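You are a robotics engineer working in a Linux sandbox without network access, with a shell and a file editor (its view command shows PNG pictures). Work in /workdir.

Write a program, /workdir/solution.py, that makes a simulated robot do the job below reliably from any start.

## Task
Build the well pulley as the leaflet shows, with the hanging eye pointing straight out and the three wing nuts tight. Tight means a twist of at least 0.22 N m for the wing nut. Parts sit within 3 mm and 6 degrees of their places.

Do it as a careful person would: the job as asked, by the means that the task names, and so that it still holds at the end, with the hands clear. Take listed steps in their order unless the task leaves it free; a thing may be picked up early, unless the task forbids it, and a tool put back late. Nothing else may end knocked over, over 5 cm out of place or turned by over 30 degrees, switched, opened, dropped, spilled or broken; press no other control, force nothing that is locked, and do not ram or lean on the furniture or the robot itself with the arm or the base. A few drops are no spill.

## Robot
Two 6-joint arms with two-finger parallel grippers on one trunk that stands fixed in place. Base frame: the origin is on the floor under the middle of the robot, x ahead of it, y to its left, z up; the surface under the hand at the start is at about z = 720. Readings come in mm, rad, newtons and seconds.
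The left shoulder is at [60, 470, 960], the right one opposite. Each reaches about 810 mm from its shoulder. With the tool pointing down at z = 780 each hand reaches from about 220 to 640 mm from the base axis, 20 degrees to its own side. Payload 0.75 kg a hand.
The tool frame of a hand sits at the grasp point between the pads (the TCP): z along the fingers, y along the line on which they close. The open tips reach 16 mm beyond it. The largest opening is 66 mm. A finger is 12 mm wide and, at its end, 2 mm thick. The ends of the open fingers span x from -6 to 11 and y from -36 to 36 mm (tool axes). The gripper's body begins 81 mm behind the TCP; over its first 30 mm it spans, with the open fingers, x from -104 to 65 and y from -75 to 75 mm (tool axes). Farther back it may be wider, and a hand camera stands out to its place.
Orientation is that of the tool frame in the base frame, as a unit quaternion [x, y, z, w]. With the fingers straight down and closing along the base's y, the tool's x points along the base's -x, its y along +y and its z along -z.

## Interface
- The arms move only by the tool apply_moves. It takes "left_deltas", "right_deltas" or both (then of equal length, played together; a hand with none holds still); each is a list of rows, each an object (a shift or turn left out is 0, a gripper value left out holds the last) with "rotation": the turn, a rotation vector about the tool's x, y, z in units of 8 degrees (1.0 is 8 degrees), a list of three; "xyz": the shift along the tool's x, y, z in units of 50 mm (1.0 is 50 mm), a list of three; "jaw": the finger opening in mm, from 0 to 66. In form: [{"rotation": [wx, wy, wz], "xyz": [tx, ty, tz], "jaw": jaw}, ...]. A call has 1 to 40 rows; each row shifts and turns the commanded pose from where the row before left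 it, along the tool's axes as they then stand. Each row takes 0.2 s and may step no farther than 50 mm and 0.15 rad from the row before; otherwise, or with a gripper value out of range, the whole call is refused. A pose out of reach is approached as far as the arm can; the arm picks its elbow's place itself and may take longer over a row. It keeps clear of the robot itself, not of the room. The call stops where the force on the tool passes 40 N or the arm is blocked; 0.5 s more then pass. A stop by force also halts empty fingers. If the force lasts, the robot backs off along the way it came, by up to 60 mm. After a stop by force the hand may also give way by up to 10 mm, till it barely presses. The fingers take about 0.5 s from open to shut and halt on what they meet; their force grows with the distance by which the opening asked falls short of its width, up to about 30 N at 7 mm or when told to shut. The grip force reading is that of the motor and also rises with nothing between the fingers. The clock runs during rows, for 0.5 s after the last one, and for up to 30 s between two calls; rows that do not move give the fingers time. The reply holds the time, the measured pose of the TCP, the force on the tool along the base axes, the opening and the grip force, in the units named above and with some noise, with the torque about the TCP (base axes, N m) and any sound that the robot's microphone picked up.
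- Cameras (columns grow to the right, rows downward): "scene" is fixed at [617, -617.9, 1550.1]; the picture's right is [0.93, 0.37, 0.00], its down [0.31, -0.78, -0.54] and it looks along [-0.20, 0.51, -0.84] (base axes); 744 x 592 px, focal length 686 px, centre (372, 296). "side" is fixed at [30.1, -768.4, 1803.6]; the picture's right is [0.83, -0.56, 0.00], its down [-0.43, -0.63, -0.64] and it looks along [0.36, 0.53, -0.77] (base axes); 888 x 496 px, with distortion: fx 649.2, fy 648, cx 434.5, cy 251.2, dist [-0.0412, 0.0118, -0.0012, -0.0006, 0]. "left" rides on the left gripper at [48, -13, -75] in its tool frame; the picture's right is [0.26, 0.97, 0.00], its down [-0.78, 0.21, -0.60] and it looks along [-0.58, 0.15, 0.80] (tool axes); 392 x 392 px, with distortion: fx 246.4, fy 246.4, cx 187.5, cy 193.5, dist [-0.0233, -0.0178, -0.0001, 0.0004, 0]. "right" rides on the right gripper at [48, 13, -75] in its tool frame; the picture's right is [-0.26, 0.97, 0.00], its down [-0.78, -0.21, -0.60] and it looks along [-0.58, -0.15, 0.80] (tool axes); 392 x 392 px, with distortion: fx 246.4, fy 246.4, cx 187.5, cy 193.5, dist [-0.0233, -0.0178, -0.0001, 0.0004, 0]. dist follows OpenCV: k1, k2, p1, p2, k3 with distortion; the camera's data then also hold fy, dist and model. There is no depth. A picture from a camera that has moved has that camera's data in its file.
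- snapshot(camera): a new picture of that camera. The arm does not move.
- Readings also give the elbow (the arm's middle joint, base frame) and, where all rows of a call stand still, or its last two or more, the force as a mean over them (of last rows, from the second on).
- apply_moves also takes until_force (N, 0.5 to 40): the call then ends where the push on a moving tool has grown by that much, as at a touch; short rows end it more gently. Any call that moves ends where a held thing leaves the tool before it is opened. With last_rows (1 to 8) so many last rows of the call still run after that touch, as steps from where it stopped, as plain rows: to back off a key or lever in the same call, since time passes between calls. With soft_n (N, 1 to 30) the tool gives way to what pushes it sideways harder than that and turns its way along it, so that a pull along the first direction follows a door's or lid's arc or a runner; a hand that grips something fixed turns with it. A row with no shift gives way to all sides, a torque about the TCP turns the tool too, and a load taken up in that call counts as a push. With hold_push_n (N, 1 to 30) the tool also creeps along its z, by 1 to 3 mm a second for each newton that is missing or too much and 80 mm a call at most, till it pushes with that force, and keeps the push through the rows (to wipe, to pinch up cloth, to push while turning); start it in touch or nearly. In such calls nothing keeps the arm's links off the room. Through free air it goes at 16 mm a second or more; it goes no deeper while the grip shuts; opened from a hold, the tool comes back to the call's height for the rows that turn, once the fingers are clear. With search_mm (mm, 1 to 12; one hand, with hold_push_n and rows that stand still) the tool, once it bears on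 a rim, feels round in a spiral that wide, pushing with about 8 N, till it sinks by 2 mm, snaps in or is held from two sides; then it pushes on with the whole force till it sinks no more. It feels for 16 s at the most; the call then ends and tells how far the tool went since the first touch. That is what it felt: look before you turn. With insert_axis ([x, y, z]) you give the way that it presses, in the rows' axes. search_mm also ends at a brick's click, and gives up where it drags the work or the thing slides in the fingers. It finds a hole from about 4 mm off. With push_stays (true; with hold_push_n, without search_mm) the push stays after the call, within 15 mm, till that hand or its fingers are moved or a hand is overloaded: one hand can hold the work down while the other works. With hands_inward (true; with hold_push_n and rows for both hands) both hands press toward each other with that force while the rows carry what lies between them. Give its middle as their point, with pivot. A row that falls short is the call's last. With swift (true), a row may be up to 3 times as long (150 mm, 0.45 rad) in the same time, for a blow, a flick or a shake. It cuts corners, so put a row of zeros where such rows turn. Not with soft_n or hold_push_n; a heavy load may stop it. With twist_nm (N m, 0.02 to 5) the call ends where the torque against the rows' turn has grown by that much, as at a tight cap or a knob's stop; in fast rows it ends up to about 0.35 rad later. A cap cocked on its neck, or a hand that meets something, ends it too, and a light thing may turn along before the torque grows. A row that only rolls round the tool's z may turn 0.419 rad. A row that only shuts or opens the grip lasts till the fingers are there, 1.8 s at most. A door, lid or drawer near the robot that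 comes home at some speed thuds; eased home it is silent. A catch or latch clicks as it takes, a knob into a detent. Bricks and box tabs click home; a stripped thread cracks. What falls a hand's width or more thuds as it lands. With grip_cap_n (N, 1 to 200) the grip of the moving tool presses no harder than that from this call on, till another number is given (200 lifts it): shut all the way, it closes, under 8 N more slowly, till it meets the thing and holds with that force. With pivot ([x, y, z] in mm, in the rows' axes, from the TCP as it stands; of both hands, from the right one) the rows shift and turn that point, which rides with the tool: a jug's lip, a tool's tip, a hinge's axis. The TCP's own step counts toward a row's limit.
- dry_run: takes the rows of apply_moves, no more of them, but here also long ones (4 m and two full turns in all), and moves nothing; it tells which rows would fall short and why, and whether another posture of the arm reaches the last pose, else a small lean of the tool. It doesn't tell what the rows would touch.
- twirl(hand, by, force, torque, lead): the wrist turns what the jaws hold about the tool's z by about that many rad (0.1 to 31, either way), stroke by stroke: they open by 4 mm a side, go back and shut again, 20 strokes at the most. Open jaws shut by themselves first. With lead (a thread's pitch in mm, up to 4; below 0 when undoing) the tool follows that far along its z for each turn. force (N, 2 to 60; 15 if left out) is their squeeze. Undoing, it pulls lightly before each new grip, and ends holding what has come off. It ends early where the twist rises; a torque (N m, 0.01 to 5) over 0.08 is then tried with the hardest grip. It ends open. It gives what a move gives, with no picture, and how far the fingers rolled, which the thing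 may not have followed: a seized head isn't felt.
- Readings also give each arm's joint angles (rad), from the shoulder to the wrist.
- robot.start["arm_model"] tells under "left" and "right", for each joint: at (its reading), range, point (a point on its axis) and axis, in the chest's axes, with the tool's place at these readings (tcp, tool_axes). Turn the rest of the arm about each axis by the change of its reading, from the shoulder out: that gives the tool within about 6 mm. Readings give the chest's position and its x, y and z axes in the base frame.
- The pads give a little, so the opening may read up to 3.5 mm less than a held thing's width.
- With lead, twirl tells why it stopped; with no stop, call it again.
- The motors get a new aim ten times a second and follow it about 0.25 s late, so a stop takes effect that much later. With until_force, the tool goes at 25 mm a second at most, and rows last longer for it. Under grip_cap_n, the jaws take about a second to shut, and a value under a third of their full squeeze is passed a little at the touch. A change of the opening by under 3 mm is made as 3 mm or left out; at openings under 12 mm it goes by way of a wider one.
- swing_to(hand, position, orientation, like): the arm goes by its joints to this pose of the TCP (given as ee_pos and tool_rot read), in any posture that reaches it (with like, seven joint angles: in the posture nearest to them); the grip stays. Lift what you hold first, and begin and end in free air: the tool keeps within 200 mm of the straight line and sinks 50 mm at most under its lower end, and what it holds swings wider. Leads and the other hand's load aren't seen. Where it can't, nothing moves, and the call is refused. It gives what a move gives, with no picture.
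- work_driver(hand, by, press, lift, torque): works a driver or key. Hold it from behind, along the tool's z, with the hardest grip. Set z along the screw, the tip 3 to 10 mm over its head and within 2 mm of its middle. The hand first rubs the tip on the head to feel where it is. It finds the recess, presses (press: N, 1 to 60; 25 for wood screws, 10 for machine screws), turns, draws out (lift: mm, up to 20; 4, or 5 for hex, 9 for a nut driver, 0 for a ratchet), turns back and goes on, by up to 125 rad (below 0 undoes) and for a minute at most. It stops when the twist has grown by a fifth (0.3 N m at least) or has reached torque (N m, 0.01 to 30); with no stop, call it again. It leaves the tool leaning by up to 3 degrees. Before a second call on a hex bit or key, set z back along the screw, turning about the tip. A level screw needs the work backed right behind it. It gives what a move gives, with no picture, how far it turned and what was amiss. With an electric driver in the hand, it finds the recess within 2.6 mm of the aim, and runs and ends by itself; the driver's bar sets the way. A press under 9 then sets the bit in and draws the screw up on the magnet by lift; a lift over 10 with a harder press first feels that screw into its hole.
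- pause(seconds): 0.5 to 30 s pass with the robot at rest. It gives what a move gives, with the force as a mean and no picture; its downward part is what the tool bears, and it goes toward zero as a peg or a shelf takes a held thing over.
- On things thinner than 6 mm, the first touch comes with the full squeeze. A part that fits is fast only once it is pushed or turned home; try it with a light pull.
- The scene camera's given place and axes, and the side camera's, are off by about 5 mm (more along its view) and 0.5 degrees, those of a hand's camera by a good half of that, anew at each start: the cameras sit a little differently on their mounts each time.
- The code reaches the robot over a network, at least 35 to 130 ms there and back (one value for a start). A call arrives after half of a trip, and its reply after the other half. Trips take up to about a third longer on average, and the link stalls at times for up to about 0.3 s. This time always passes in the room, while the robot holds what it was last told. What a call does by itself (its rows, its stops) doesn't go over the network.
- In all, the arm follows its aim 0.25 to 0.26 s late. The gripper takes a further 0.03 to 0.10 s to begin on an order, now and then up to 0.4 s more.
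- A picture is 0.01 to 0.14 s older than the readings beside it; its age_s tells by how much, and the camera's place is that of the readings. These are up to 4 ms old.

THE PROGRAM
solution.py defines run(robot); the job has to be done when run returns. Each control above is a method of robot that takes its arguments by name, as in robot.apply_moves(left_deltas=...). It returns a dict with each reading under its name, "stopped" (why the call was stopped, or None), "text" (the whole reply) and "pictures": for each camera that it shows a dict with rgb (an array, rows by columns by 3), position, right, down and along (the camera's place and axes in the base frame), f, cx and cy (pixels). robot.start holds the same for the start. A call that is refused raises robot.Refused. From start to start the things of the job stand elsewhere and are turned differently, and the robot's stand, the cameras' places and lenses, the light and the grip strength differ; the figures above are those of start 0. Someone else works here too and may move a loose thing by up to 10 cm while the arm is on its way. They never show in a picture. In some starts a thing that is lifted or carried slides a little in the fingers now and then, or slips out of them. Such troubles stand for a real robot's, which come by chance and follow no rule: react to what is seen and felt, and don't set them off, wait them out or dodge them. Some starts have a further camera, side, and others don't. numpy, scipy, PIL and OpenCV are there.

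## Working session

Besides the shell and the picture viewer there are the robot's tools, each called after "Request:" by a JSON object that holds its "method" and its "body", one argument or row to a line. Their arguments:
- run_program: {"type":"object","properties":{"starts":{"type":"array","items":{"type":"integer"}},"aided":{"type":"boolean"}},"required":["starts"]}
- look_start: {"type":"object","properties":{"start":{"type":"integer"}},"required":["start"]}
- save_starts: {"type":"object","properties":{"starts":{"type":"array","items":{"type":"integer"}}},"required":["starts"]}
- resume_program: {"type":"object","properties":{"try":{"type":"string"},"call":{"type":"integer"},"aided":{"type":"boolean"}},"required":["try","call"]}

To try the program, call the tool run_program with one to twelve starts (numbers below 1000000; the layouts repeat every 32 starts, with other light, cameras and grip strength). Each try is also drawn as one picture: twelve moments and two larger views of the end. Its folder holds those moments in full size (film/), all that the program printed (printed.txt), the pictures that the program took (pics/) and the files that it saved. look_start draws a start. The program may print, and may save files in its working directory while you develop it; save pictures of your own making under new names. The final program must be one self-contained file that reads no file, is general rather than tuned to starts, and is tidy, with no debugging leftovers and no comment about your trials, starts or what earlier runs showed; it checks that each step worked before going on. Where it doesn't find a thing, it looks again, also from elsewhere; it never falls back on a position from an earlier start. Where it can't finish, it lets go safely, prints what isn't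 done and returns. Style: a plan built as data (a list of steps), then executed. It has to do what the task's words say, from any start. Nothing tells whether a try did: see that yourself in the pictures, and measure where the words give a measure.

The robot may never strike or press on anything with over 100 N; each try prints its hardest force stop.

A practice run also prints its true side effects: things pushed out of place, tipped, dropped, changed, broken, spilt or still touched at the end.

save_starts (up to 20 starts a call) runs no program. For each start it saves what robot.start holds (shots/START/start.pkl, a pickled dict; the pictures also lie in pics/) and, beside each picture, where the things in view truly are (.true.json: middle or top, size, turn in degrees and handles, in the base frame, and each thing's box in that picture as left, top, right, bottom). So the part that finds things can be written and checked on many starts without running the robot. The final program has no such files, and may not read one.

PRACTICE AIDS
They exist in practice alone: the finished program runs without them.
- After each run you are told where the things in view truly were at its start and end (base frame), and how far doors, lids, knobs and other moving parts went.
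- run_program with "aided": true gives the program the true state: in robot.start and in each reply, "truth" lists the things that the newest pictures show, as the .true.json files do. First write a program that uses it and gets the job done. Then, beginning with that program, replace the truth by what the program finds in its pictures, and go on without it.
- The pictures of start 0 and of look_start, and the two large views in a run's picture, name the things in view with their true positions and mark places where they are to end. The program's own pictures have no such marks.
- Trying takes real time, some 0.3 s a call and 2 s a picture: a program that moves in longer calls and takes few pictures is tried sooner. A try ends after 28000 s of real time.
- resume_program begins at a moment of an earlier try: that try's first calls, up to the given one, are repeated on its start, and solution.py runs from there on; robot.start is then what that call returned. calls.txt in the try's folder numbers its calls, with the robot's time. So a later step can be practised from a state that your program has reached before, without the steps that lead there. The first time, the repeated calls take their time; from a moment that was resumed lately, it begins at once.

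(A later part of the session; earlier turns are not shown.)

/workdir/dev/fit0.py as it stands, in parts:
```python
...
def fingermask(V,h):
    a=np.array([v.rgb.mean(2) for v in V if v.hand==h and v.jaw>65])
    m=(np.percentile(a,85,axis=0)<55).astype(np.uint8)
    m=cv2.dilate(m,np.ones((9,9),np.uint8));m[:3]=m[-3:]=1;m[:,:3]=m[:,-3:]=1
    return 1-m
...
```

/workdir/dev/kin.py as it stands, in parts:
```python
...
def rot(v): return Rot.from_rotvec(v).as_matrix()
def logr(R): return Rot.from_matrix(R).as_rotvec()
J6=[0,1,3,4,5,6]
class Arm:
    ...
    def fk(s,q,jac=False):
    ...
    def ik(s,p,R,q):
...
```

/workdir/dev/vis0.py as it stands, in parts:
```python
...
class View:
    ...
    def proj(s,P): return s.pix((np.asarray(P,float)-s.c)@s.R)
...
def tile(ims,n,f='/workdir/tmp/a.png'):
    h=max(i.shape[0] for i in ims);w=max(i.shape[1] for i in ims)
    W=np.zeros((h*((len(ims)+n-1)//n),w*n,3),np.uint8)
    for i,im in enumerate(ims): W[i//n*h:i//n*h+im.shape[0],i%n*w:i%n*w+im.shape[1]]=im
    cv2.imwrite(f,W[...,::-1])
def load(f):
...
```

View /workdir/tmp/a.png

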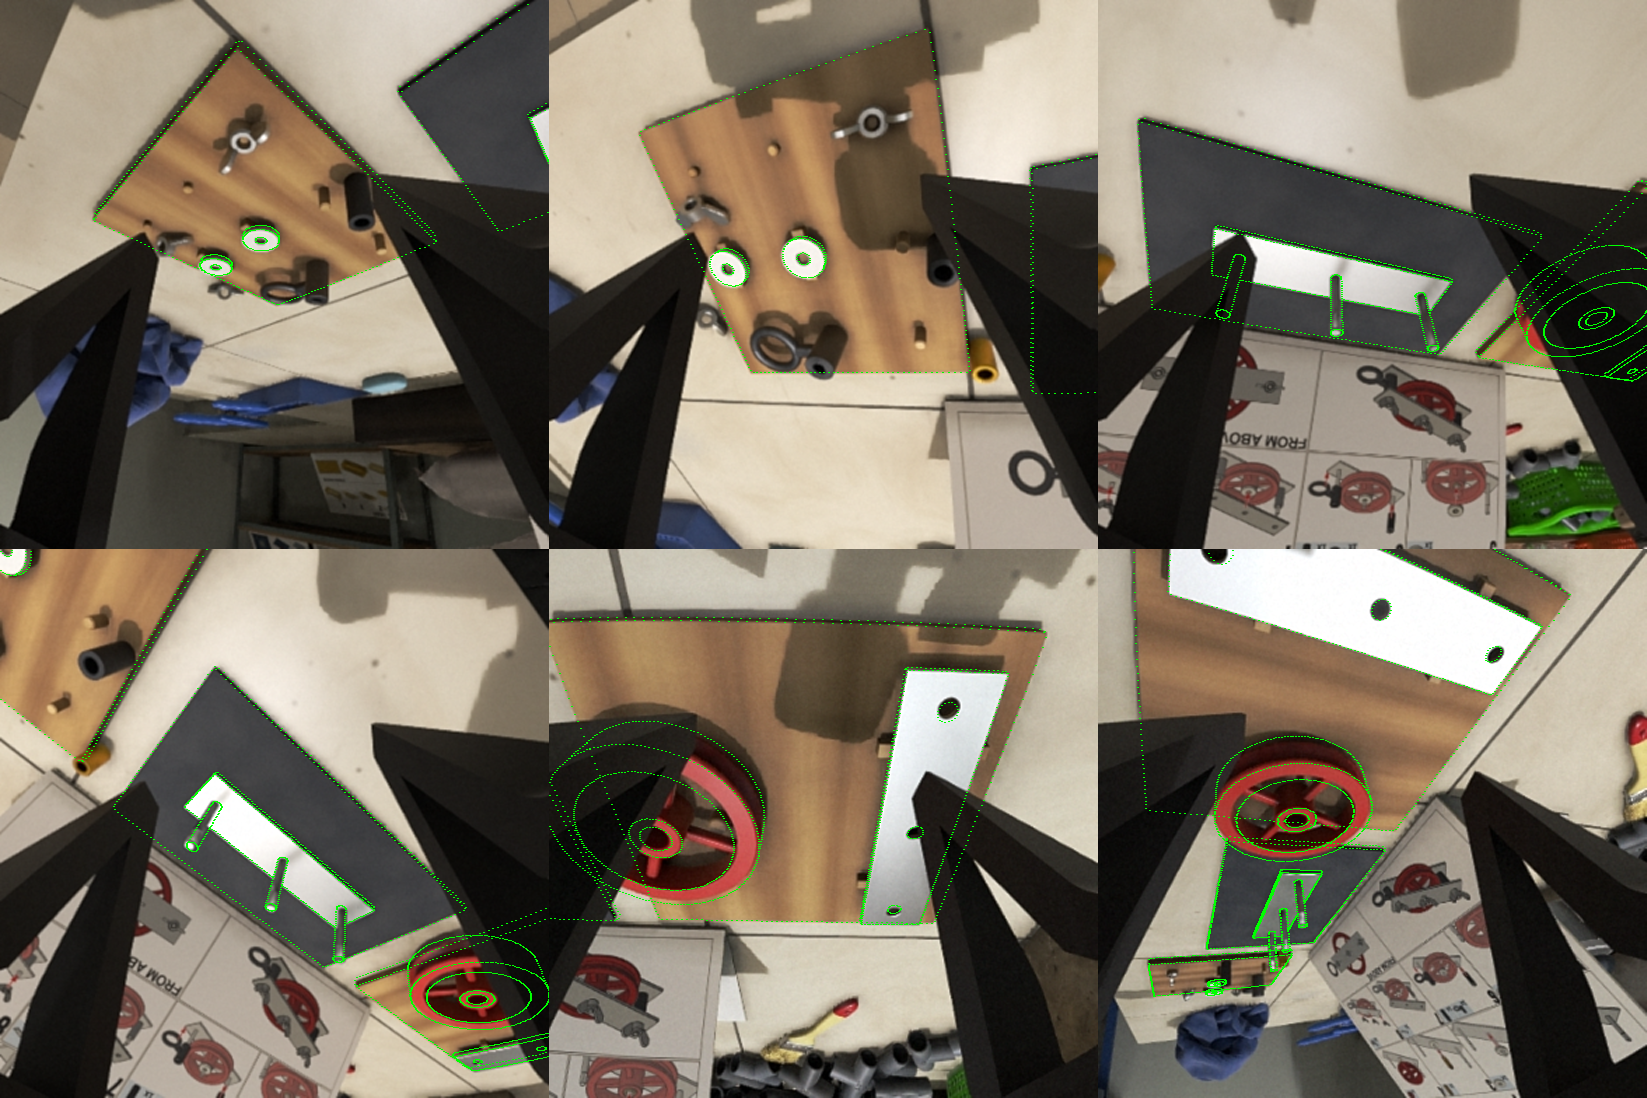

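```bash
cd /workdir/dev; cat > cal1.py <<'E'
import pickle,numpy as np
from kin import *
np.set_printoptions(precision=2,suppress=True,linewidth=220)
def skew(v): return np.array([[0,-v[2],v[1]],[v[2],0,-v[0]],[-v[1],v[0],0]])
def cols(A,o,names):
    p,R,J,P,X=A.fk(o['q'],True);c=o['c0']
    Jc=np.vstack([np.cross(X,c-P).T,X.T]);C={}
    C['off']=(Jc*np.radians(1),2.)
    C['mount']=(np.block([[R,np.zeros((3,3))],[np.zeros((3,3)),R*np.radians(.2)]]),2.)
    C['base']=(np.block([[np.eye(3),-skew(c-P[1])*np.radians(.3)],[np.zeros((3,3)),np.eye(3)*np.radians(.3)]]),2.)
    # gravity torque: masses at elbow, wrist, hand
    ms=[(P[2],1.),(P[4],.6),(p-R[:,2]*110,.9)]
    tg=np.array([sum(m*9.81e-3*X[j]@np.cross(x-P[j],[0,0,-1]) for k,(x,m) in enumerate(ms) if j<(2,5,6)[k]) for j in range(6)])
    C['grav']=((Jc*tg*np.radians(.2))[:,1:5],2.)
    e=np.degrees(o['qc']-o['q'])
    C['lash']=(Jc*np.tanh((e+[0,.6,0,0,.3,0])/.2)*np.radians(.3),2.)
    C['gain']=(Jc*(o['q']-[.6,.6,1.4,0,1.1,0])*np.radians(.5),2.)
    C['sgn']=((Jc*np.tanh(tg/.05)*np.radians(.3))[:,3:5],2.)
    C['dh']=(np.hstack([np.vstack([-skew(c-P[j]),np.eye(3)])@B for j in range(1,6) for B in [np.c_[np.cross(X[j],X[j-1]) if j!=2 else unit(P[2]-P[1])]]])*np.radians(.3),2.)
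    C['len']=(np.vstack([np.c_[unit(P[2]-P[1]),unit(P[4]-P[2])],np.zeros((3,2))]),2.)
    return np.hstack([C[n][0] for n in names]),[C[n][0].shape[1] for n in names]
def unit(v): return v/np.linalg.norm(v)
for s in (21,3,4):
  AA,out=pickle.load(open(f'/workdir/tmp/cal{s}.pkl','rb'))
  for h in AA:
    O=[o for o in out if o['h']==h and o['inl']>.55]
    Y=[np.r_[o['c']-o['c0'],logr(o['R']@o['R0'].T)] for o in O]
    W=[np.linalg.inv(np.linalg.inv(o['H']+1e-6*np.eye(6))*4+np.diag([.3**2]*3+[np.radians(.1)**2]*3)) for o in O]
    print('==',s,h,len(O))
    for names in (['off','mount'],['off','mount','grav'],['off','mount','grav','base'],['off','mount','grav','lash'],['off','mount','grav','gain'],['off','mount','grav','base','gain','lash','sgn','dh','len']):
        F=[cols(AA[h],o,names)[0] for o in O];n=F[0].shape[1];k=np.ones(len(O))
        for it in range(5):
            Hh=sum(kk*f.T@w@f for f,w,kk in zip(F,W,k))+np.eye(n)/4;x=np.linalg.solve(Hh,sum(kk*f.T@w@y for f,w,y,kk in zip(F,W,Y,k)))
            r=np.array([y-f@x for f,y in zip(F,Y)]);chi=np.array([a@w@a for a,w in zip(r,W)]);k=1/(1+chi/(3*np.median(chi)))
        print(len(names),names[-1].ljust(6),'chi %.1f'%np.median(chi),np.median(np.abs(r),0)*1.48*[1,1,1,57.3,57.3,57.3], x[:6],x[12:16] if len(names)==3 else '')
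    i=0
    if s==21:
      for nm,m in zip(names,cols(AA[h],O[0],names)[1]): print('   ',nm,x[i:i+m]);i+=m
E
python3 cal1.py
```

```text
== 21 left 36
2 mount  chi 10.2 [1.25 1.66 1.01 0.19 0.28 0.26] [-0.08  0.49 -0.75 -0.79  1.38 -2.4 ] 
3 grav   chi 7.0 [1.08 1.43 0.92 0.32 0.29 0.21] [-0.08  0.91 -0.88 -0.81  1.42 -2.39] [-0.14 -0.02 -2.26  0.74]
4 base   chi 7.2 [1.01 1.28 1.   0.19 0.27 0.21] [ 0.18  0.61 -0.28 -0.8   1.16 -2.13] 
4 lash   chi 8.9 [1.03 1.43 0.98 0.31 0.28 0.17] [-0.08  0.91 -0.87 -0.82  1.4  -2.36] 
4 gain   chi 6.5 [1.25 1.58 0.92 0.32 0.28 0.25] [-0.06  0.3  -1.61 -0.8   1.45 -2.41] 
9 len    chi 4.4 [1.   0.94 0.78 0.12 0.28 0.14] [ 0.26  0.38 -0.12 -0.94  1.13 -2.09] 
    off [ 0.26  0.38 -0.12 -0.94  1.13 -2.09]
    mount [-1.56  0.42  0.68 -0.98  0.96  0.44]
    grav [0.06 0.03 0.08 0.09]
    base [ 0.8   2.99  1.05 -0.54 -0.54 -0.08]
    gain [-0.74 -1.   -0.66  0.07 -0.17 -0.16]
    lash [-0.08 -0.06 -0.05 -0.06  0.02 -0.09]
    sgn [ 0.05 -0.  ]
    dh [ 0.49 -0.16 -0.56 -0.06  0.25]
    len [2.93 2.94]
== 21 right 36
2 mount  chi 8.0 [1.59 1.11 0.76 0.27 0.4  0.09] [-1.05  0.01 -0.45  2.19  1.93 -0.01] 
3 grav   chi 6.6 [1.45 1.07 0.76 0.28 0.4  0.1 ] [-1.07  0.3  -0.75  2.22  1.97 -0.04] [-0.16  0.36 -0.69  1.57]
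4 base   chi 3.4 [1.21 0.69 0.7  0.24 0.33 0.09] [-0.57 -0.54  0.19  2.23  1.82  0.42] 
4 lash   chi 6.0 [1.47 1.01 0.78 0.26 0.41 0.09] [-1.07  0.35 -0.81  2.21  1.91 -0.07] 
4 gain   chi 5.8 [1.44 1.2  0.83 0.25 0.42 0.09] [-1.04  1.   -1.79  2.21  1.92 -0.01] 
9 len    chi 2.7 [1.14 0.67 0.7  0.17 0.31 0.06] [-0.4   0.36 -0.34  2.08  1.66  0.49] 
    off [-0.4   0.36 -0.34  2.08  1.66  0.49]
    mount [ 0.66  0.7   1.84 -1.4  -0.14 -0.01]
    grav [-0.47  0.74  0.61 -2.  ]
    base [ 4.09 -2.14  0.92 -0.54  0.78 -0.12]
    gain [-0.51  0.79 -0.15 -0.12 -0.38 -0.07]
    lash [-0.05 -0.04 -0.    0.18 -0.   -0.01]
    sgn [-0.11 -0.  ]
    dh [ 0.55 -0.87  0.13 -0.04  0.48]
    len [0.75 0.9 ]
== 3 left 35
2 mount  chi 4.6 [0.79 1.07 0.8  0.22 0.16 0.2 ] [ 0.04  0.   -0.08 -0.26  0.04  1.65] 
3 grav   chi 4.6 [0.74 1.02 0.81 0.19 0.16 0.16] [ 0.04 -0.05 -0.08 -0.25 -0.02  1.64] [ 0.02  0.08 -1.44 -0.43]
4 base   chi 3.8 [0.65 0.95 0.81 0.25 0.16 0.14] [ 0.11  0.21 -0.09 -0.2  -0.12  1.73] 
4 lash   chi 3.2 [0.74 0.88 0.82 0.22 0.16 0.14] [ 0.02 -0.05 -0.05 -0.22  0.02  1.64] 
4 gain   chi 3.4 [0.83 0.86 0.75 0.21 0.15 0.19] [-0.02 -0.35  0.07 -0.23  0.    1.63] 
9 len    chi 2.4 [0.63 0.8  0.69 0.2  0.16 0.11] [ 0.12  0.15  0.37 -0.27 -0.17  1.68] 
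== 3 right 30
2 mount  chi 10.0 [1.76 2.   1.84 0.39 0.44 0.2 ] [-1.14 -0.24  0.19  2.61  0.68  4.18] 
3 grav   chi 9.7 [1.72 1.9  1.82 0.41 0.41 0.19] [-1.11 -0.32 -0.21  2.58  0.55  4.23] [-0.02  0.77 -1.41  0.19]
4 base   chi 6.5 [1.36 1.66 1.92 0.41 0.4  0.18] [-0.68  0.43  0.39  2.76  0.43  4.48] 
4 lash   chi 9.6 [1.82 1.94 1.71 0.41 0.43 0.2 ] [-1.11 -0.31 -0.16  2.57  0.54  4.14] 
4 gain   chi 9.6 [1.62 1.7  1.72 0.43 0.46 0.12] [-1.1  -0.74  0.25  2.55  0.5   4.26] 
9 len    chi 6.4 [1.12 1.8  1.65 0.37 0.42 0.13] [-0.87 -0.29  0.32  2.73  0.64  4.39] 
== 4 left 36
2 mount  chi 15.1 [1.71 1.44 1.08 0.14 0.32 0.32] [-0.22 -0.49  0.44  1.55 -1.01  2.6 ] 
3 grav   chi 12.8 [1.71 1.41 1.12 0.15 0.28 0.29] [-0.24 -0.46  0.07  1.57 -1.06  2.58] [-0.04  0.63  1.05 -3.53]
4 base   chi 5.0 [0.83 0.83 0.74 0.14 0.25 0.3 ] [-0.32 -0.37 -0.37  1.52 -0.73  2.52] 
4 lash   chi 11.4 [1.64 1.62 1.13 0.19 0.36 0.23] [-0.24 -0.32 -0.09  1.75 -1.05  2.63] 
4 gain   chi 10.3 [0.84 1.22 1.08 0.16 0.29 0.38] [-0.25 -0.27  1.72  1.6  -1.05  2.61] 
9 len    chi 2.6 [0.73 0.67 0.56 0.12 0.2  0.19] [-0.19 -0.17 -1.34  1.26 -0.71  2.56] 
== 4 right 36
2 mount  chi 4.6 [0.76 1.2  0.88 0.24 0.27 0.16] [ 0.8   0.03 -0.1  -1.75 -0.2  -2.86] 
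3 grav   chi 3.3 [0.85 1.24 0.84 0.25 0.23 0.16] [ 0.81 -0.25 -0.32 -1.78 -0.3  -2.83] [ 0.07  0.5   0.63 -0.07]
4 base   chi 2.5 [0.85 0.91 0.89 0.16 0.26 0.15] [ 0.64  0.05 -0.42 -1.73 -0.25 -2.96] 
4 lash   chi 3.2 [0.82 1.19 0.85 0.27 0.24 0.16] [ 0.8  -0.31 -0.29 -1.8  -0.29 -2.82] 
4 gain   chi 3.4 [0.84 1.25 0.82 0.25 0.25 0.16] [ 0.81 -0.36 -0.41 -1.79 -0.29 -2.83] 
9 len    chi 2.1 [0.81 0.86 0.83 0.13 0.25 0.14] [ 0.63  0.03 -0.74 -1.8  -0.17 -2.97] 
```

```bash
cd /workdir/dev; python3 - <<'E'
from vis0 import *
st,A,V=load('../runs/006_start4/log.pkl')
print([(v.hand,v.jaw,v.read[v.hand+'_finger_force']) for v in V[72:]])
def g(v):
    im=(255*(v.rgb/255.)**.55).astype(np.uint8)
    return cv2.resize(im,None,fx=1.4,fy=1.4,interpolation=cv2.INTER_CUBIC)
tile([g(V[i]) for i in (73,77,79,83,72+2,72+10)],3)
E
```

```text
[('left', 50.0, 0.1), ('right', 50.0, 0.1), ('left', 40.0, 0.1), ('right', 40.0, 0.1), ('left', 28.1, 0.1), ('right', 28.1, 0.1), ('left', 16.0, 0.1), ('right', 16.0, 0.2), ('left', 6.0, 0.0), ('right', 6.0, 0.1), ('left', 0.0, 20.2), ('right', 0.0, 20.2)]
```

View /workdir/tmp/a.png

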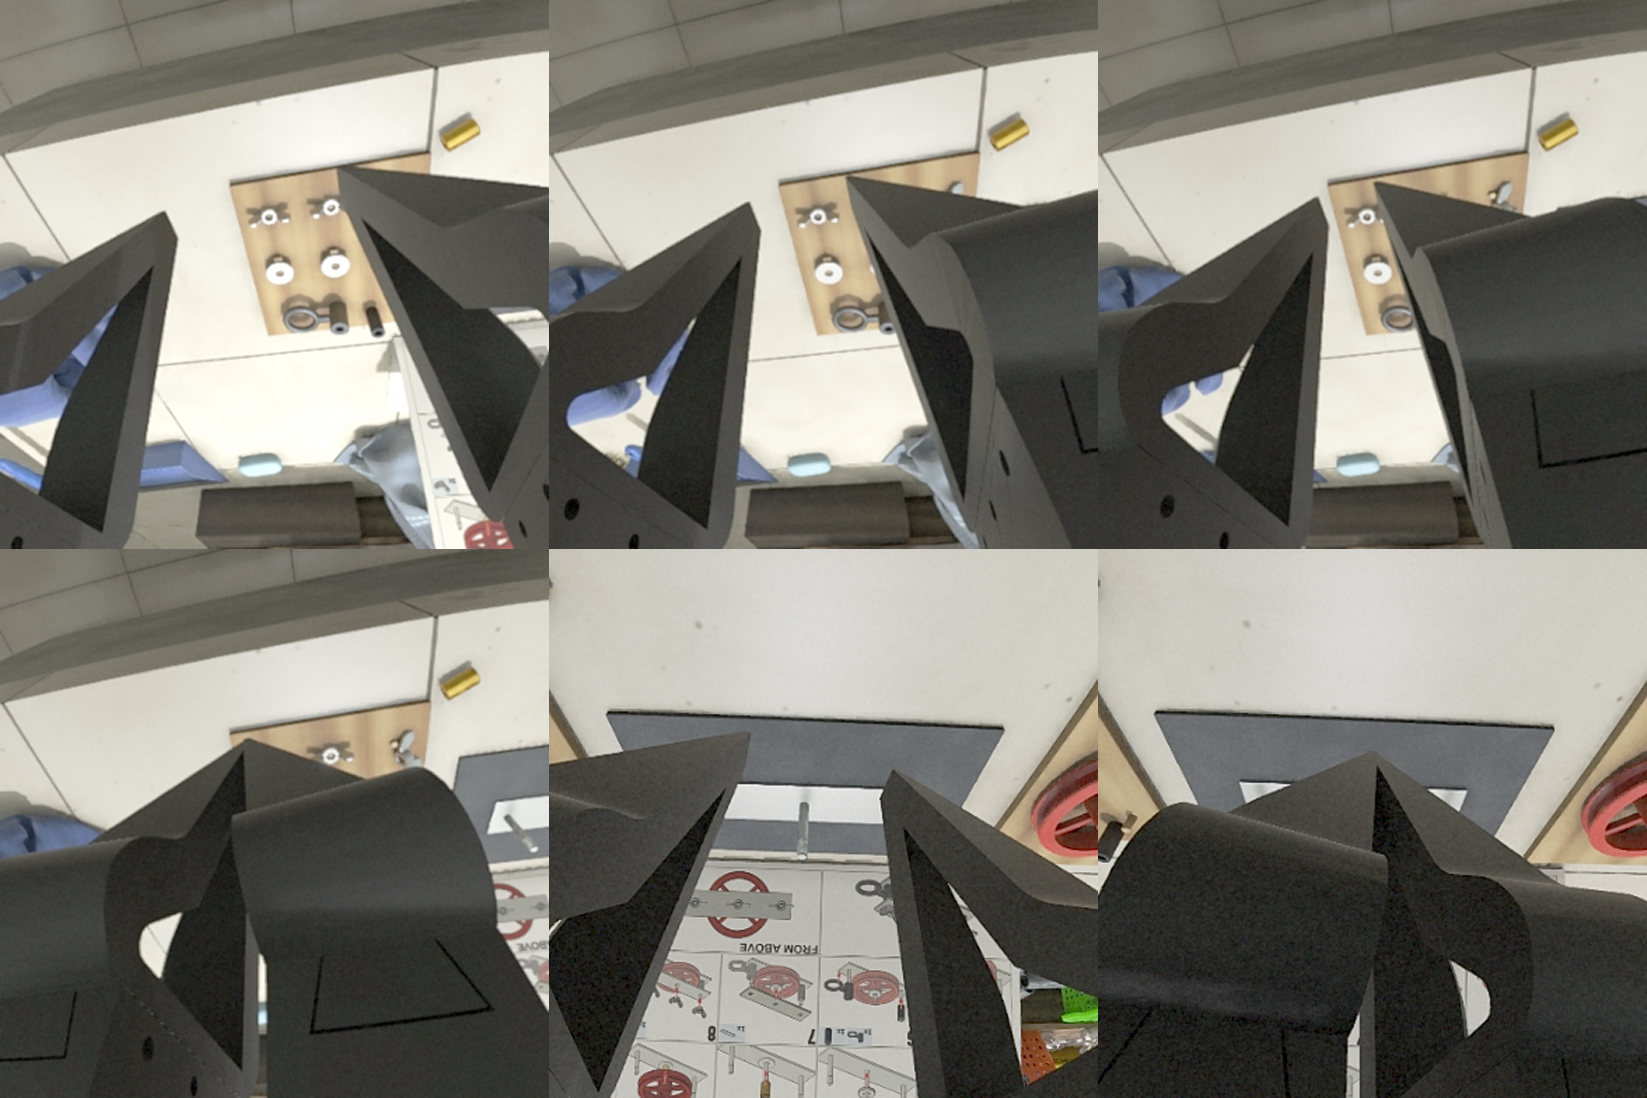

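```bash
cd /workdir/dev; python3 - <<'E'
import pickle,numpy as np
from kin import *
np.set_printoptions(precision=2,suppress=True,linewidth=220)
for s in (21,3,4):
  AA,out=pickle.load(open(f'/workdir/tmp/cal{s}.pkl','rb'))
  for h in AA:
    O=[o for o in out if o['h']==h];A=AA[h]
    q=np.array([o['q'] for o in O]);qc=np.array([o['qc'] for o in O]);TG=[];DIR=[]
    for i,o in enumerate(O):
        p,R,J,P,X=A.fk(o['q'],True)
        ms=[(P[2],1.),(P[4],.6),(p-R[:,2]*110,.9)]
        TG.append([sum(m*9.81e-3*X[j]@np.cross(x-P[j],[0,0,-1]) for k,(x,m) in enumerate(ms) if j<(2,5,6)[k]) for j in range(6)])
        if i:
            p1,R1=A.fk(qc[i]);p0,R0=A.fk(qc[i-1])
            qq=A.ik(p1+(p0-p1)*.25,R1@rot(logr(R1.T@R0)*.25),qc[i]);q2=A.ik(p1+(p0-p1)*.05,R1@rot(logr(R1.T@R0)*.05),qc[i])
            d=np.degrees(qc[i]-qq);DIR.append(np.where((np.abs(d)>[.7,1.5,1,.7,.7,.7])&(np.sign(qc[i]-q2)==np.sign(d)),np.sign(d),0))
    TG=np.array(TG)[1:];DIR=np.array(DIR);e=np.degrees(qc-q)[1:]
    txt=''
    for j in range(6):
        k=DIR[:,j]!=0
        F=np.c_[np.ones(k.sum()),DIR[k,j],TG[k,j]-TG[k,j].mean()];x=np.linalg.lstsq(F,e[k,j],rcond=1e-3)[0]
        txt+=f' j{j} n{k.sum()} {x} sd {np.std(e[k,j]-F@x):.2f};'
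    print(s,h[0],txt, TG.mean(0)[1:3],TG.std(0)[1:5])
E
```

```text
21 l  j0 n34 [-0.    0.09  0.  ] sd 0.12; j1 n28 [-0.34  1.07 -0.16] sd 0.27; j2 n33 [0.02 0.4  0.47] sd 0.42; j3 n30 [-0.51 -0.05  0.14] sd 0.48; j4 n31 [ 0.02  0.11 -0.5 ] sd 0.33; j5 n35 [0.37 0.02 0.  ] sd 0.44; [8.28 3.74] [2.05 0.5  0.16 0.17]
21 r  j0 n28 [-0.04  0.15  0.  ] sd 0.11; j1 n28 [-0.71  1.18 -0.26] sd 0.34; j2 n32 [0.24 0.48 0.73] sd 0.39; j3 n28 [0.62 0.14 0.67] sd 0.44; j4 n29 [-0.16  0.05 -1.3 ] sd 0.39; j5 n35 [-0.39  0.08  0.  ] sd 0.35; [8.17 3.72] [2.01 0.38 0.14 0.16]
3 l  j0 n32 [-0.08  0.12  0.  ] sd 0.15; j1 n26 [-0.22  0.94 -0.08] sd 0.30; j2 n31 [-0.01  0.41  0.17] sd 0.28; j3 n33 [-0.24 -0.24 -0.23] sd 1.02; j4 n30 [ 0.11  0.22 -0.57] sd 0.24; j5 n34 [ 0.19 -0.05  0.  ] sd 1.01; [7.65 3.62] [2.23 0.55 0.16 0.12]
3 r  j0 n29 [-0.03  0.1   0.  ] sd 0.16; j1 n24 [-0.47  0.96 -0.15] sd 0.22; j2 n31 [-0.1   0.45  0.05] sd 0.37; j3 n30 [0.35 0.11 1.21] sd 0.38; j4 n30 [0.08 0.23 0.31] sd 0.20; j5 n33 [-0.36  0.13 -0.  ] sd 0.36; [7.73 3.63] [2.04 0.36 0.13 0.14]
4 l  j0 n31 [-0.04  0.13  0.  ] sd 0.11; j1 n20 [-0.41  1.16 -0.21] sd 0.30; j2 n30 [-0.06  0.52  0.46] sd 0.38; j3 n32 [-0.48  0.05  0.6 ] sd 0.46; j4 n33 [ 0.02  0.18 -0.53] sd 0.27; j5 n34 [ 0.23  0.18 -0.  ] sd 0.34; [9.4  4.02] [1.3  0.37 0.17 0.14]
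4 r  j0 n27 [0.   0.11 0.  ] sd 0.10; j1 n30 [-0.63  1.25 -0.21] sd 0.21; j2 n33 [-0.07  0.37 -0.22] sd 0.29; j3 n31 [0.57 0.09 0.95] sd 0.44; j4 n30 [-0.05  0.17 -0.84] sd 0.26; j5 n33 [-0.24  0.1  -0.  ] sd 0.40; [9.35 3.98] [1.6  0.31 0.15 0.16]
```

```bash
cd /workdir; cat dev/kin.py > solution.py; cat >> solution.py <<'E'
import pickle,time
LOG=[]
np.set_printoptions(precision=1,suppress=True,linewidth=200)
def run(robot):
    st=robot.start
    cmd={h:(np.array(st[h+'_ee_pos'],float),Rot.from_quat(st[h+'_tool_rot']).as_matrix()) for h in ('left','right')}
    A={h:Arm(st,h) for h in cmd}
    h='right';K=A[h]
    def go(qs,**kw):
        rows=[]
        for q in qs:
            p,R=K.fk(q);p0,R0=cmd[h]
            rows.append({'xyz':(R0.T@(p-p0)/50).tolist(),'rotation':(logr(R0.T@R)/np.radians(8)).tolist()});cmd[h]=(p,R)
        r=robot.apply_moves(**{h+'_deltas':rows},**kw)
        return r
    D=np.diag([-1.,1,-1])
    def ori(yaw,tilt=0): return Rot.from_euler('z',yaw,degrees=True).as_matrix()@Rot.from_euler('y',-tilt,degrees=True).as_matrix()@D
    q0=K.ik(*cmd[h],np.array(st[h+'_joint angles'])[J6])
    P=np.array([440,-110,870.]);R=ori(45);q=K.ik(P,R,q0)
    go(np.linspace(q0,q,14)[1:])
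    Jm=K.fk(q,True)[2];F=rot(np.array([0,0,np.radians(43.5)]))
    def err(r): return F.T@(np.array(r[h+'_ee_pos'])-P)
    back=np.radians([1,-3,1.6,1.5,1.5,1.5])
    print('A: same approach, fast')
    for i in range(6):
        go([q+back]*2);print(err(go([q]*3)),end='')
    for nm,d in(('radial',[1,0,0]),('tangent',[0,1,0])):
        print('\nB: 0.3 mm increments',nm)
        for i in range(8):
            q1=K.ik(P+F@d*.3*i,R,q)
            go([q1+back]*2);print(err(go([q1]*3)),end='')
    print('\nC: slow approach')
    for i in range(4):
        go([q+back]*2);print(err(go(list(np.linspace(q+back,q,8))+[q]*2)),end='')
    print('\nD: decaying dither')
    amp=np.radians([.3,1.3,.7,.5,.5,.5])
    for i in range(8):
        q1=K.ik(P+F@[0,1,0]*.3*i,R,q)
        print(err(go([q1+amp*a for a in (1.4,-1.25,1.1,-.95,.8,-.6,0,0)])),end='')
    print('\nE: descent in 2 mm steps')
    go([q+back]*2);go([q]*3)
    for i in range(12): print(err(go([K.ik(P-[0,0,2*i],R,q)]*2)),end='')
    print('\nF: creep in 0.4 mm steps tangent')
    q2=K.ik(P-[0,0,22],R,q)
    for i in range(16): print(err(go([K.ik(P-[0,0,22]-F@[0,.4*i,0],R,q)])),end='')
    print('\nG: until_force')
    r=go([K.ik(P-[0,0,22+i*10],R,q) for i in range(1,12)],until_force=4);print(r['text'].split('left_ee')[0],r['stopped'],err(r),r[h+'_ft_force'])
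    for i in range(2): r=robot.apply_moves(right_deltas=[{}]*2);print(err(r),r[h+'_ft_force'])
    for i in range(8): r=robot.apply_moves(right_deltas=[{'xyz':[0,0,-.1]}]);print(err(r),r[h+'_ft_force'][2],end='')
E

```

```text
(no output)
```

Request:
{"method": "run_program", "body": {
  "starts": [21]
}}

```text
start 21: the program ran to its end; ended at 117 s after 102 calls; force stops 0; side effects: none; picture: runs/007_start21/film.png
truly, at the start (base frame, mm): studded strap middle [465.0, -25.0, 753.0], turned -90.0 degrees; nylon washer middle [410.0, -290.0, 739.0], turned -90.0 degrees; nylon washer middle [410.0, -348.0, 739.0], turned -90.0 degrees; brass bush middle [504.0, -192.0, 733.0], turned 145.0 degrees; pulley wheel middle [426.0, 184.0, 742.0], turned 115.0 degrees; spacer sleeve middle [418.0, -208.0, 747.0], turned 124.0 degrees; hanging eye middle [480.0, -319.0, 745.0], turned -90.0 degrees; drilled strap middle [430.0, 329.0, 739.0], turned 0.0 degrees; wing nut middle [343.0, -232.0, 739.0], turned -90.0 degrees; wing nut middle [370.0, -356.0, 735.0], turned 85.0 degrees; wing nut middle [462.0, -401.0, 726.0], turned 44.0 degrees; rubber work mat middle [465.0, -25.0, 722.0], turned -90.0 degrees; wheel board middle [430.0, 259.0, 729.0], turned -90.0 degrees; small parts board middle [415.0, -290.0, 732.0], turned -90.0 degrees; leaflet middle [650.0, -10.0, 853.0], turned -90.0 degrees; blue t-shirt middle [463.0, -656.0, 765.0], its own corners (two of the hem, then the upper outer ends) [[563.0, -700.0, 722.0], [530.0, -681.0, 721.0], [560.0, -616.0, 750.0], [560.0, -631.0, 724.0]], the middle of its top edge [405.0, -634.0, 798.0], 12% lying open
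truly, at the end (base frame, mm): studded strap middle [465.0, -25.0, 753.0], turned -90.0 degrees; nylon washer middle [410.0, -290.0, 739.0], turned -90.0 degrees; nylon washer middle [410.0, -348.0, 739.0], turned -90.0 degrees; brass bush middle [504.0, -192.0, 733.0], turned 145.0 degrees; pulley wheel middle [426.0, 184.0, 742.0], turned 115.0 degrees; spacer sleeve middle [418.0, -208.0, 747.0], turned 124.0 degrees; hanging eye middle [480.0, -319.0, 745.0], turned -90.0 degrees; drilled strap middle [430.0, 329.0, 739.0], turned 0.0 degrees; wing nut middle [343.0, -232.0, 739.0], turned -90.0 degrees; wing nut middle [370.0, -356.0, 735.0], turned 85.0 degrees; wing nut middle [462.0, -401.0, 726.0], turned 44.0 degrees; rubber work mat middle [465.0, -25.0, 722.0], turned -90.0 degrees; small parts board middle [415.0, -290.0, 732.0], turned -90.0 degrees; leaflet middle [650.0, -10.0, 853.0], turned -90.0 degrees; wheel board middle [430.0, 259.0, 729.0], turned -90.0 degrees; grey cloth middle [886.0, -135.0, 827.0], its own corners [[982.0, 6.0, 838.0], [921.0, -191.0, 825.0], [926.0, -318.0, 723.0], [799.0, -70.0, 760.0]], 20% lying open
A: same approach, fast
[-2.  -0.5  0.1][-1.4 -1.6  0. ][-1.4  0.3 -1.1][-1.5  0.6 -0.6][-1.6  0.4 -0.8][-1.5  1.7  2.3]
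B: 0.3 mm increments radial
[-2.3  0.5  1.1][-0.5 -0.2 -0.2][-1.6  0.9 -0.7][-1.   2.   0.1][-1.4  1.   1.8][ 0.6 -0.2  1.9][ 0.7 -1.5  1. ][-0.7  0.9  0.5]
B: 0.3 mm increments tangent
[-1.1  1.7  1.3][-0.9  1.3  2.2][-0.8  2.   1.1][-1.   2.2  0.7][-2.2  1.3 -0.1][-0.6  2.   1.3][-1.1  2.2  0.4][-2.1  1.7  1. ]
C: slow approach
[-1.7 -0.3  1.1][-1.8  0.6  0.8][-1.6  0.1  1.7][-1.4  0.4  1.9]
D: decaying dither
[-1.1 -1.2 -6.7][-0.4 -1.9 -6.5][-0.5 -1.2 -6.6][ 0.2 -0.6 -8.1][ -0.5   0.2 -10.1][-0.3 -0.6 -8.7][ 4.3 -2.  -3.1][ -1.9  -0.3 -10.5]
E: descent in 2 mm steps
[-2.3 -0.1  3. ][-1.6 -0.3  0.9][-1.1 -0.4 -1.1][ 0.2 -0.7 -2.8][ 1.4 -0.8 -3. ][ 2.4 -1.  -4.1][ 2.1 -1.  -7.4][ 2.6 -1.2 -8.7][  2.9  -1.3 -11.1][  3.4  -1.2 -13.3][  3.1  -1.4 -14.9][  3.4  -1.5 -17.4]
F: creep in 0.4 mm steps tangent
[  3.2  -1.5 -17.7][  3.2  -1.8 -18.1][  3.   -1.8 -18.5][  2.9  -1.8 -18.9][  2.7  -2.1 -19.2][  2.6  -2.5 -19.4][  2.5  -2.5 -19.7][  2.6  -3.  -19.6][  2.6  -3.2 -19.7][  2.2  -3.8 -19.9][  2.2  -4.  -20. ][  2.2  -4.  -20.2][  2.1  -4.9 -20.4][  2.1  -5.6 -20.5][  2.1  -5.5 -20.4][  2.1  -6.1 -20.5]
G: until_force
time: 108.5
 stopped in row 2 (right hand): the force on the tool changed by as much as was asked; the commanded pose now lies on the row's line, as far along as the tool got [  2.9  -5.8 -27.2] [-0.7, -1.3, -1.5]
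[  2.7  -6.2 -27. ] [-0.4, -0.2, -2.9]
[  2.8  -6.2 -26.9] [0.2, 0.4, -1.0]
[  0.9  -6.  -26.4] -2.8[ -1.1  -6.  -25.9] -3.6[ -2.   -5.9 -24.2] -4.8[ -2.8  -6.  -21. ] -4.5[ -1.4  -5.8 -16.6] -5.4[ -1.6  -5.8 -11.8] -5.1[-1.5 -5.5 -6.6] -4.5[-1.4 -5.7 -1.4] -4.8
```

```bash
cd /workdir/dev; cat > ortho0.py <<'E'
from fit0 import *
def loadcal(s):
    st,A,V=load(f'../runs/006_start{s}/log.pkl');M={h:fingermask(V,h) for h in A}
    _,out=pickle.load(open(f'/workdir/tmp/cal{s}.pkl','rb'));W=[]
    for v,o in zip(V,out):
        v.c,v.R,v.ok=o['c'],o['R'],M[v.hand];del v.feat
        if o['inl']>.6:W.append(v)
    return st,W
def stack(V,o,ex,ey,half,n=500,maxd=260,grid=5):
    t=(np.arange(n)+.5)/n*2*half-half
    G=np.array(o,float)+t[None,:,None]*np.array(ex)-t[:,None,None]*np.array(ey);S=[]
    for v in V:
        if np.linalg.norm(v.c-o)>maxd: continue
        u=v.proj(G).astype(np.float32);im=cv2.remap(v.rgb,u,None,cv2.INTER_CUBIC).astype(np.float32)
        im[cv2.remap(v.ok,u,None,cv2.INTER_NEAREST)==0]=np.nan;S.append(im)
    im=np.nan_to_num(np.nanmean(S,0)).astype(np.uint8).copy()
    for g in np.arange(-(half//grid)*grid,half+.01,grid):
        k=int((g+half)/2/half*n)
        for g2 in np.arange(-(half//grid)*grid,half+.01,grid):
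            cv2.circle(im,(k,int((g2+half)/2/half*n)),2 if g==0 or g2==0 else 1,(0,255,255) if g==0 or g2==0 else (0,255,0),-1)
    return im
if __name__=='__main__':
    import warnings;warnings.simplefilter('ignore')
    st,V=loadcal(21);X,Y=(1,0,0),(0,1,0)
    tile([stack(V,(415,-290,738),X,Y,115,grid=10),stack(V,(480,-319,741),X,Y,45),stack(V,(480,-290,762),X,Y,20),
      stack(V,(426,184,755),X,Y,60),stack(V,(430,259,737),X,Y,120,grid=10,maxd=330),stack(V,(430,329,741),X,Y,12,grid=2)],3)
E
python3 ortho0.py
```

```text
(no output)
```

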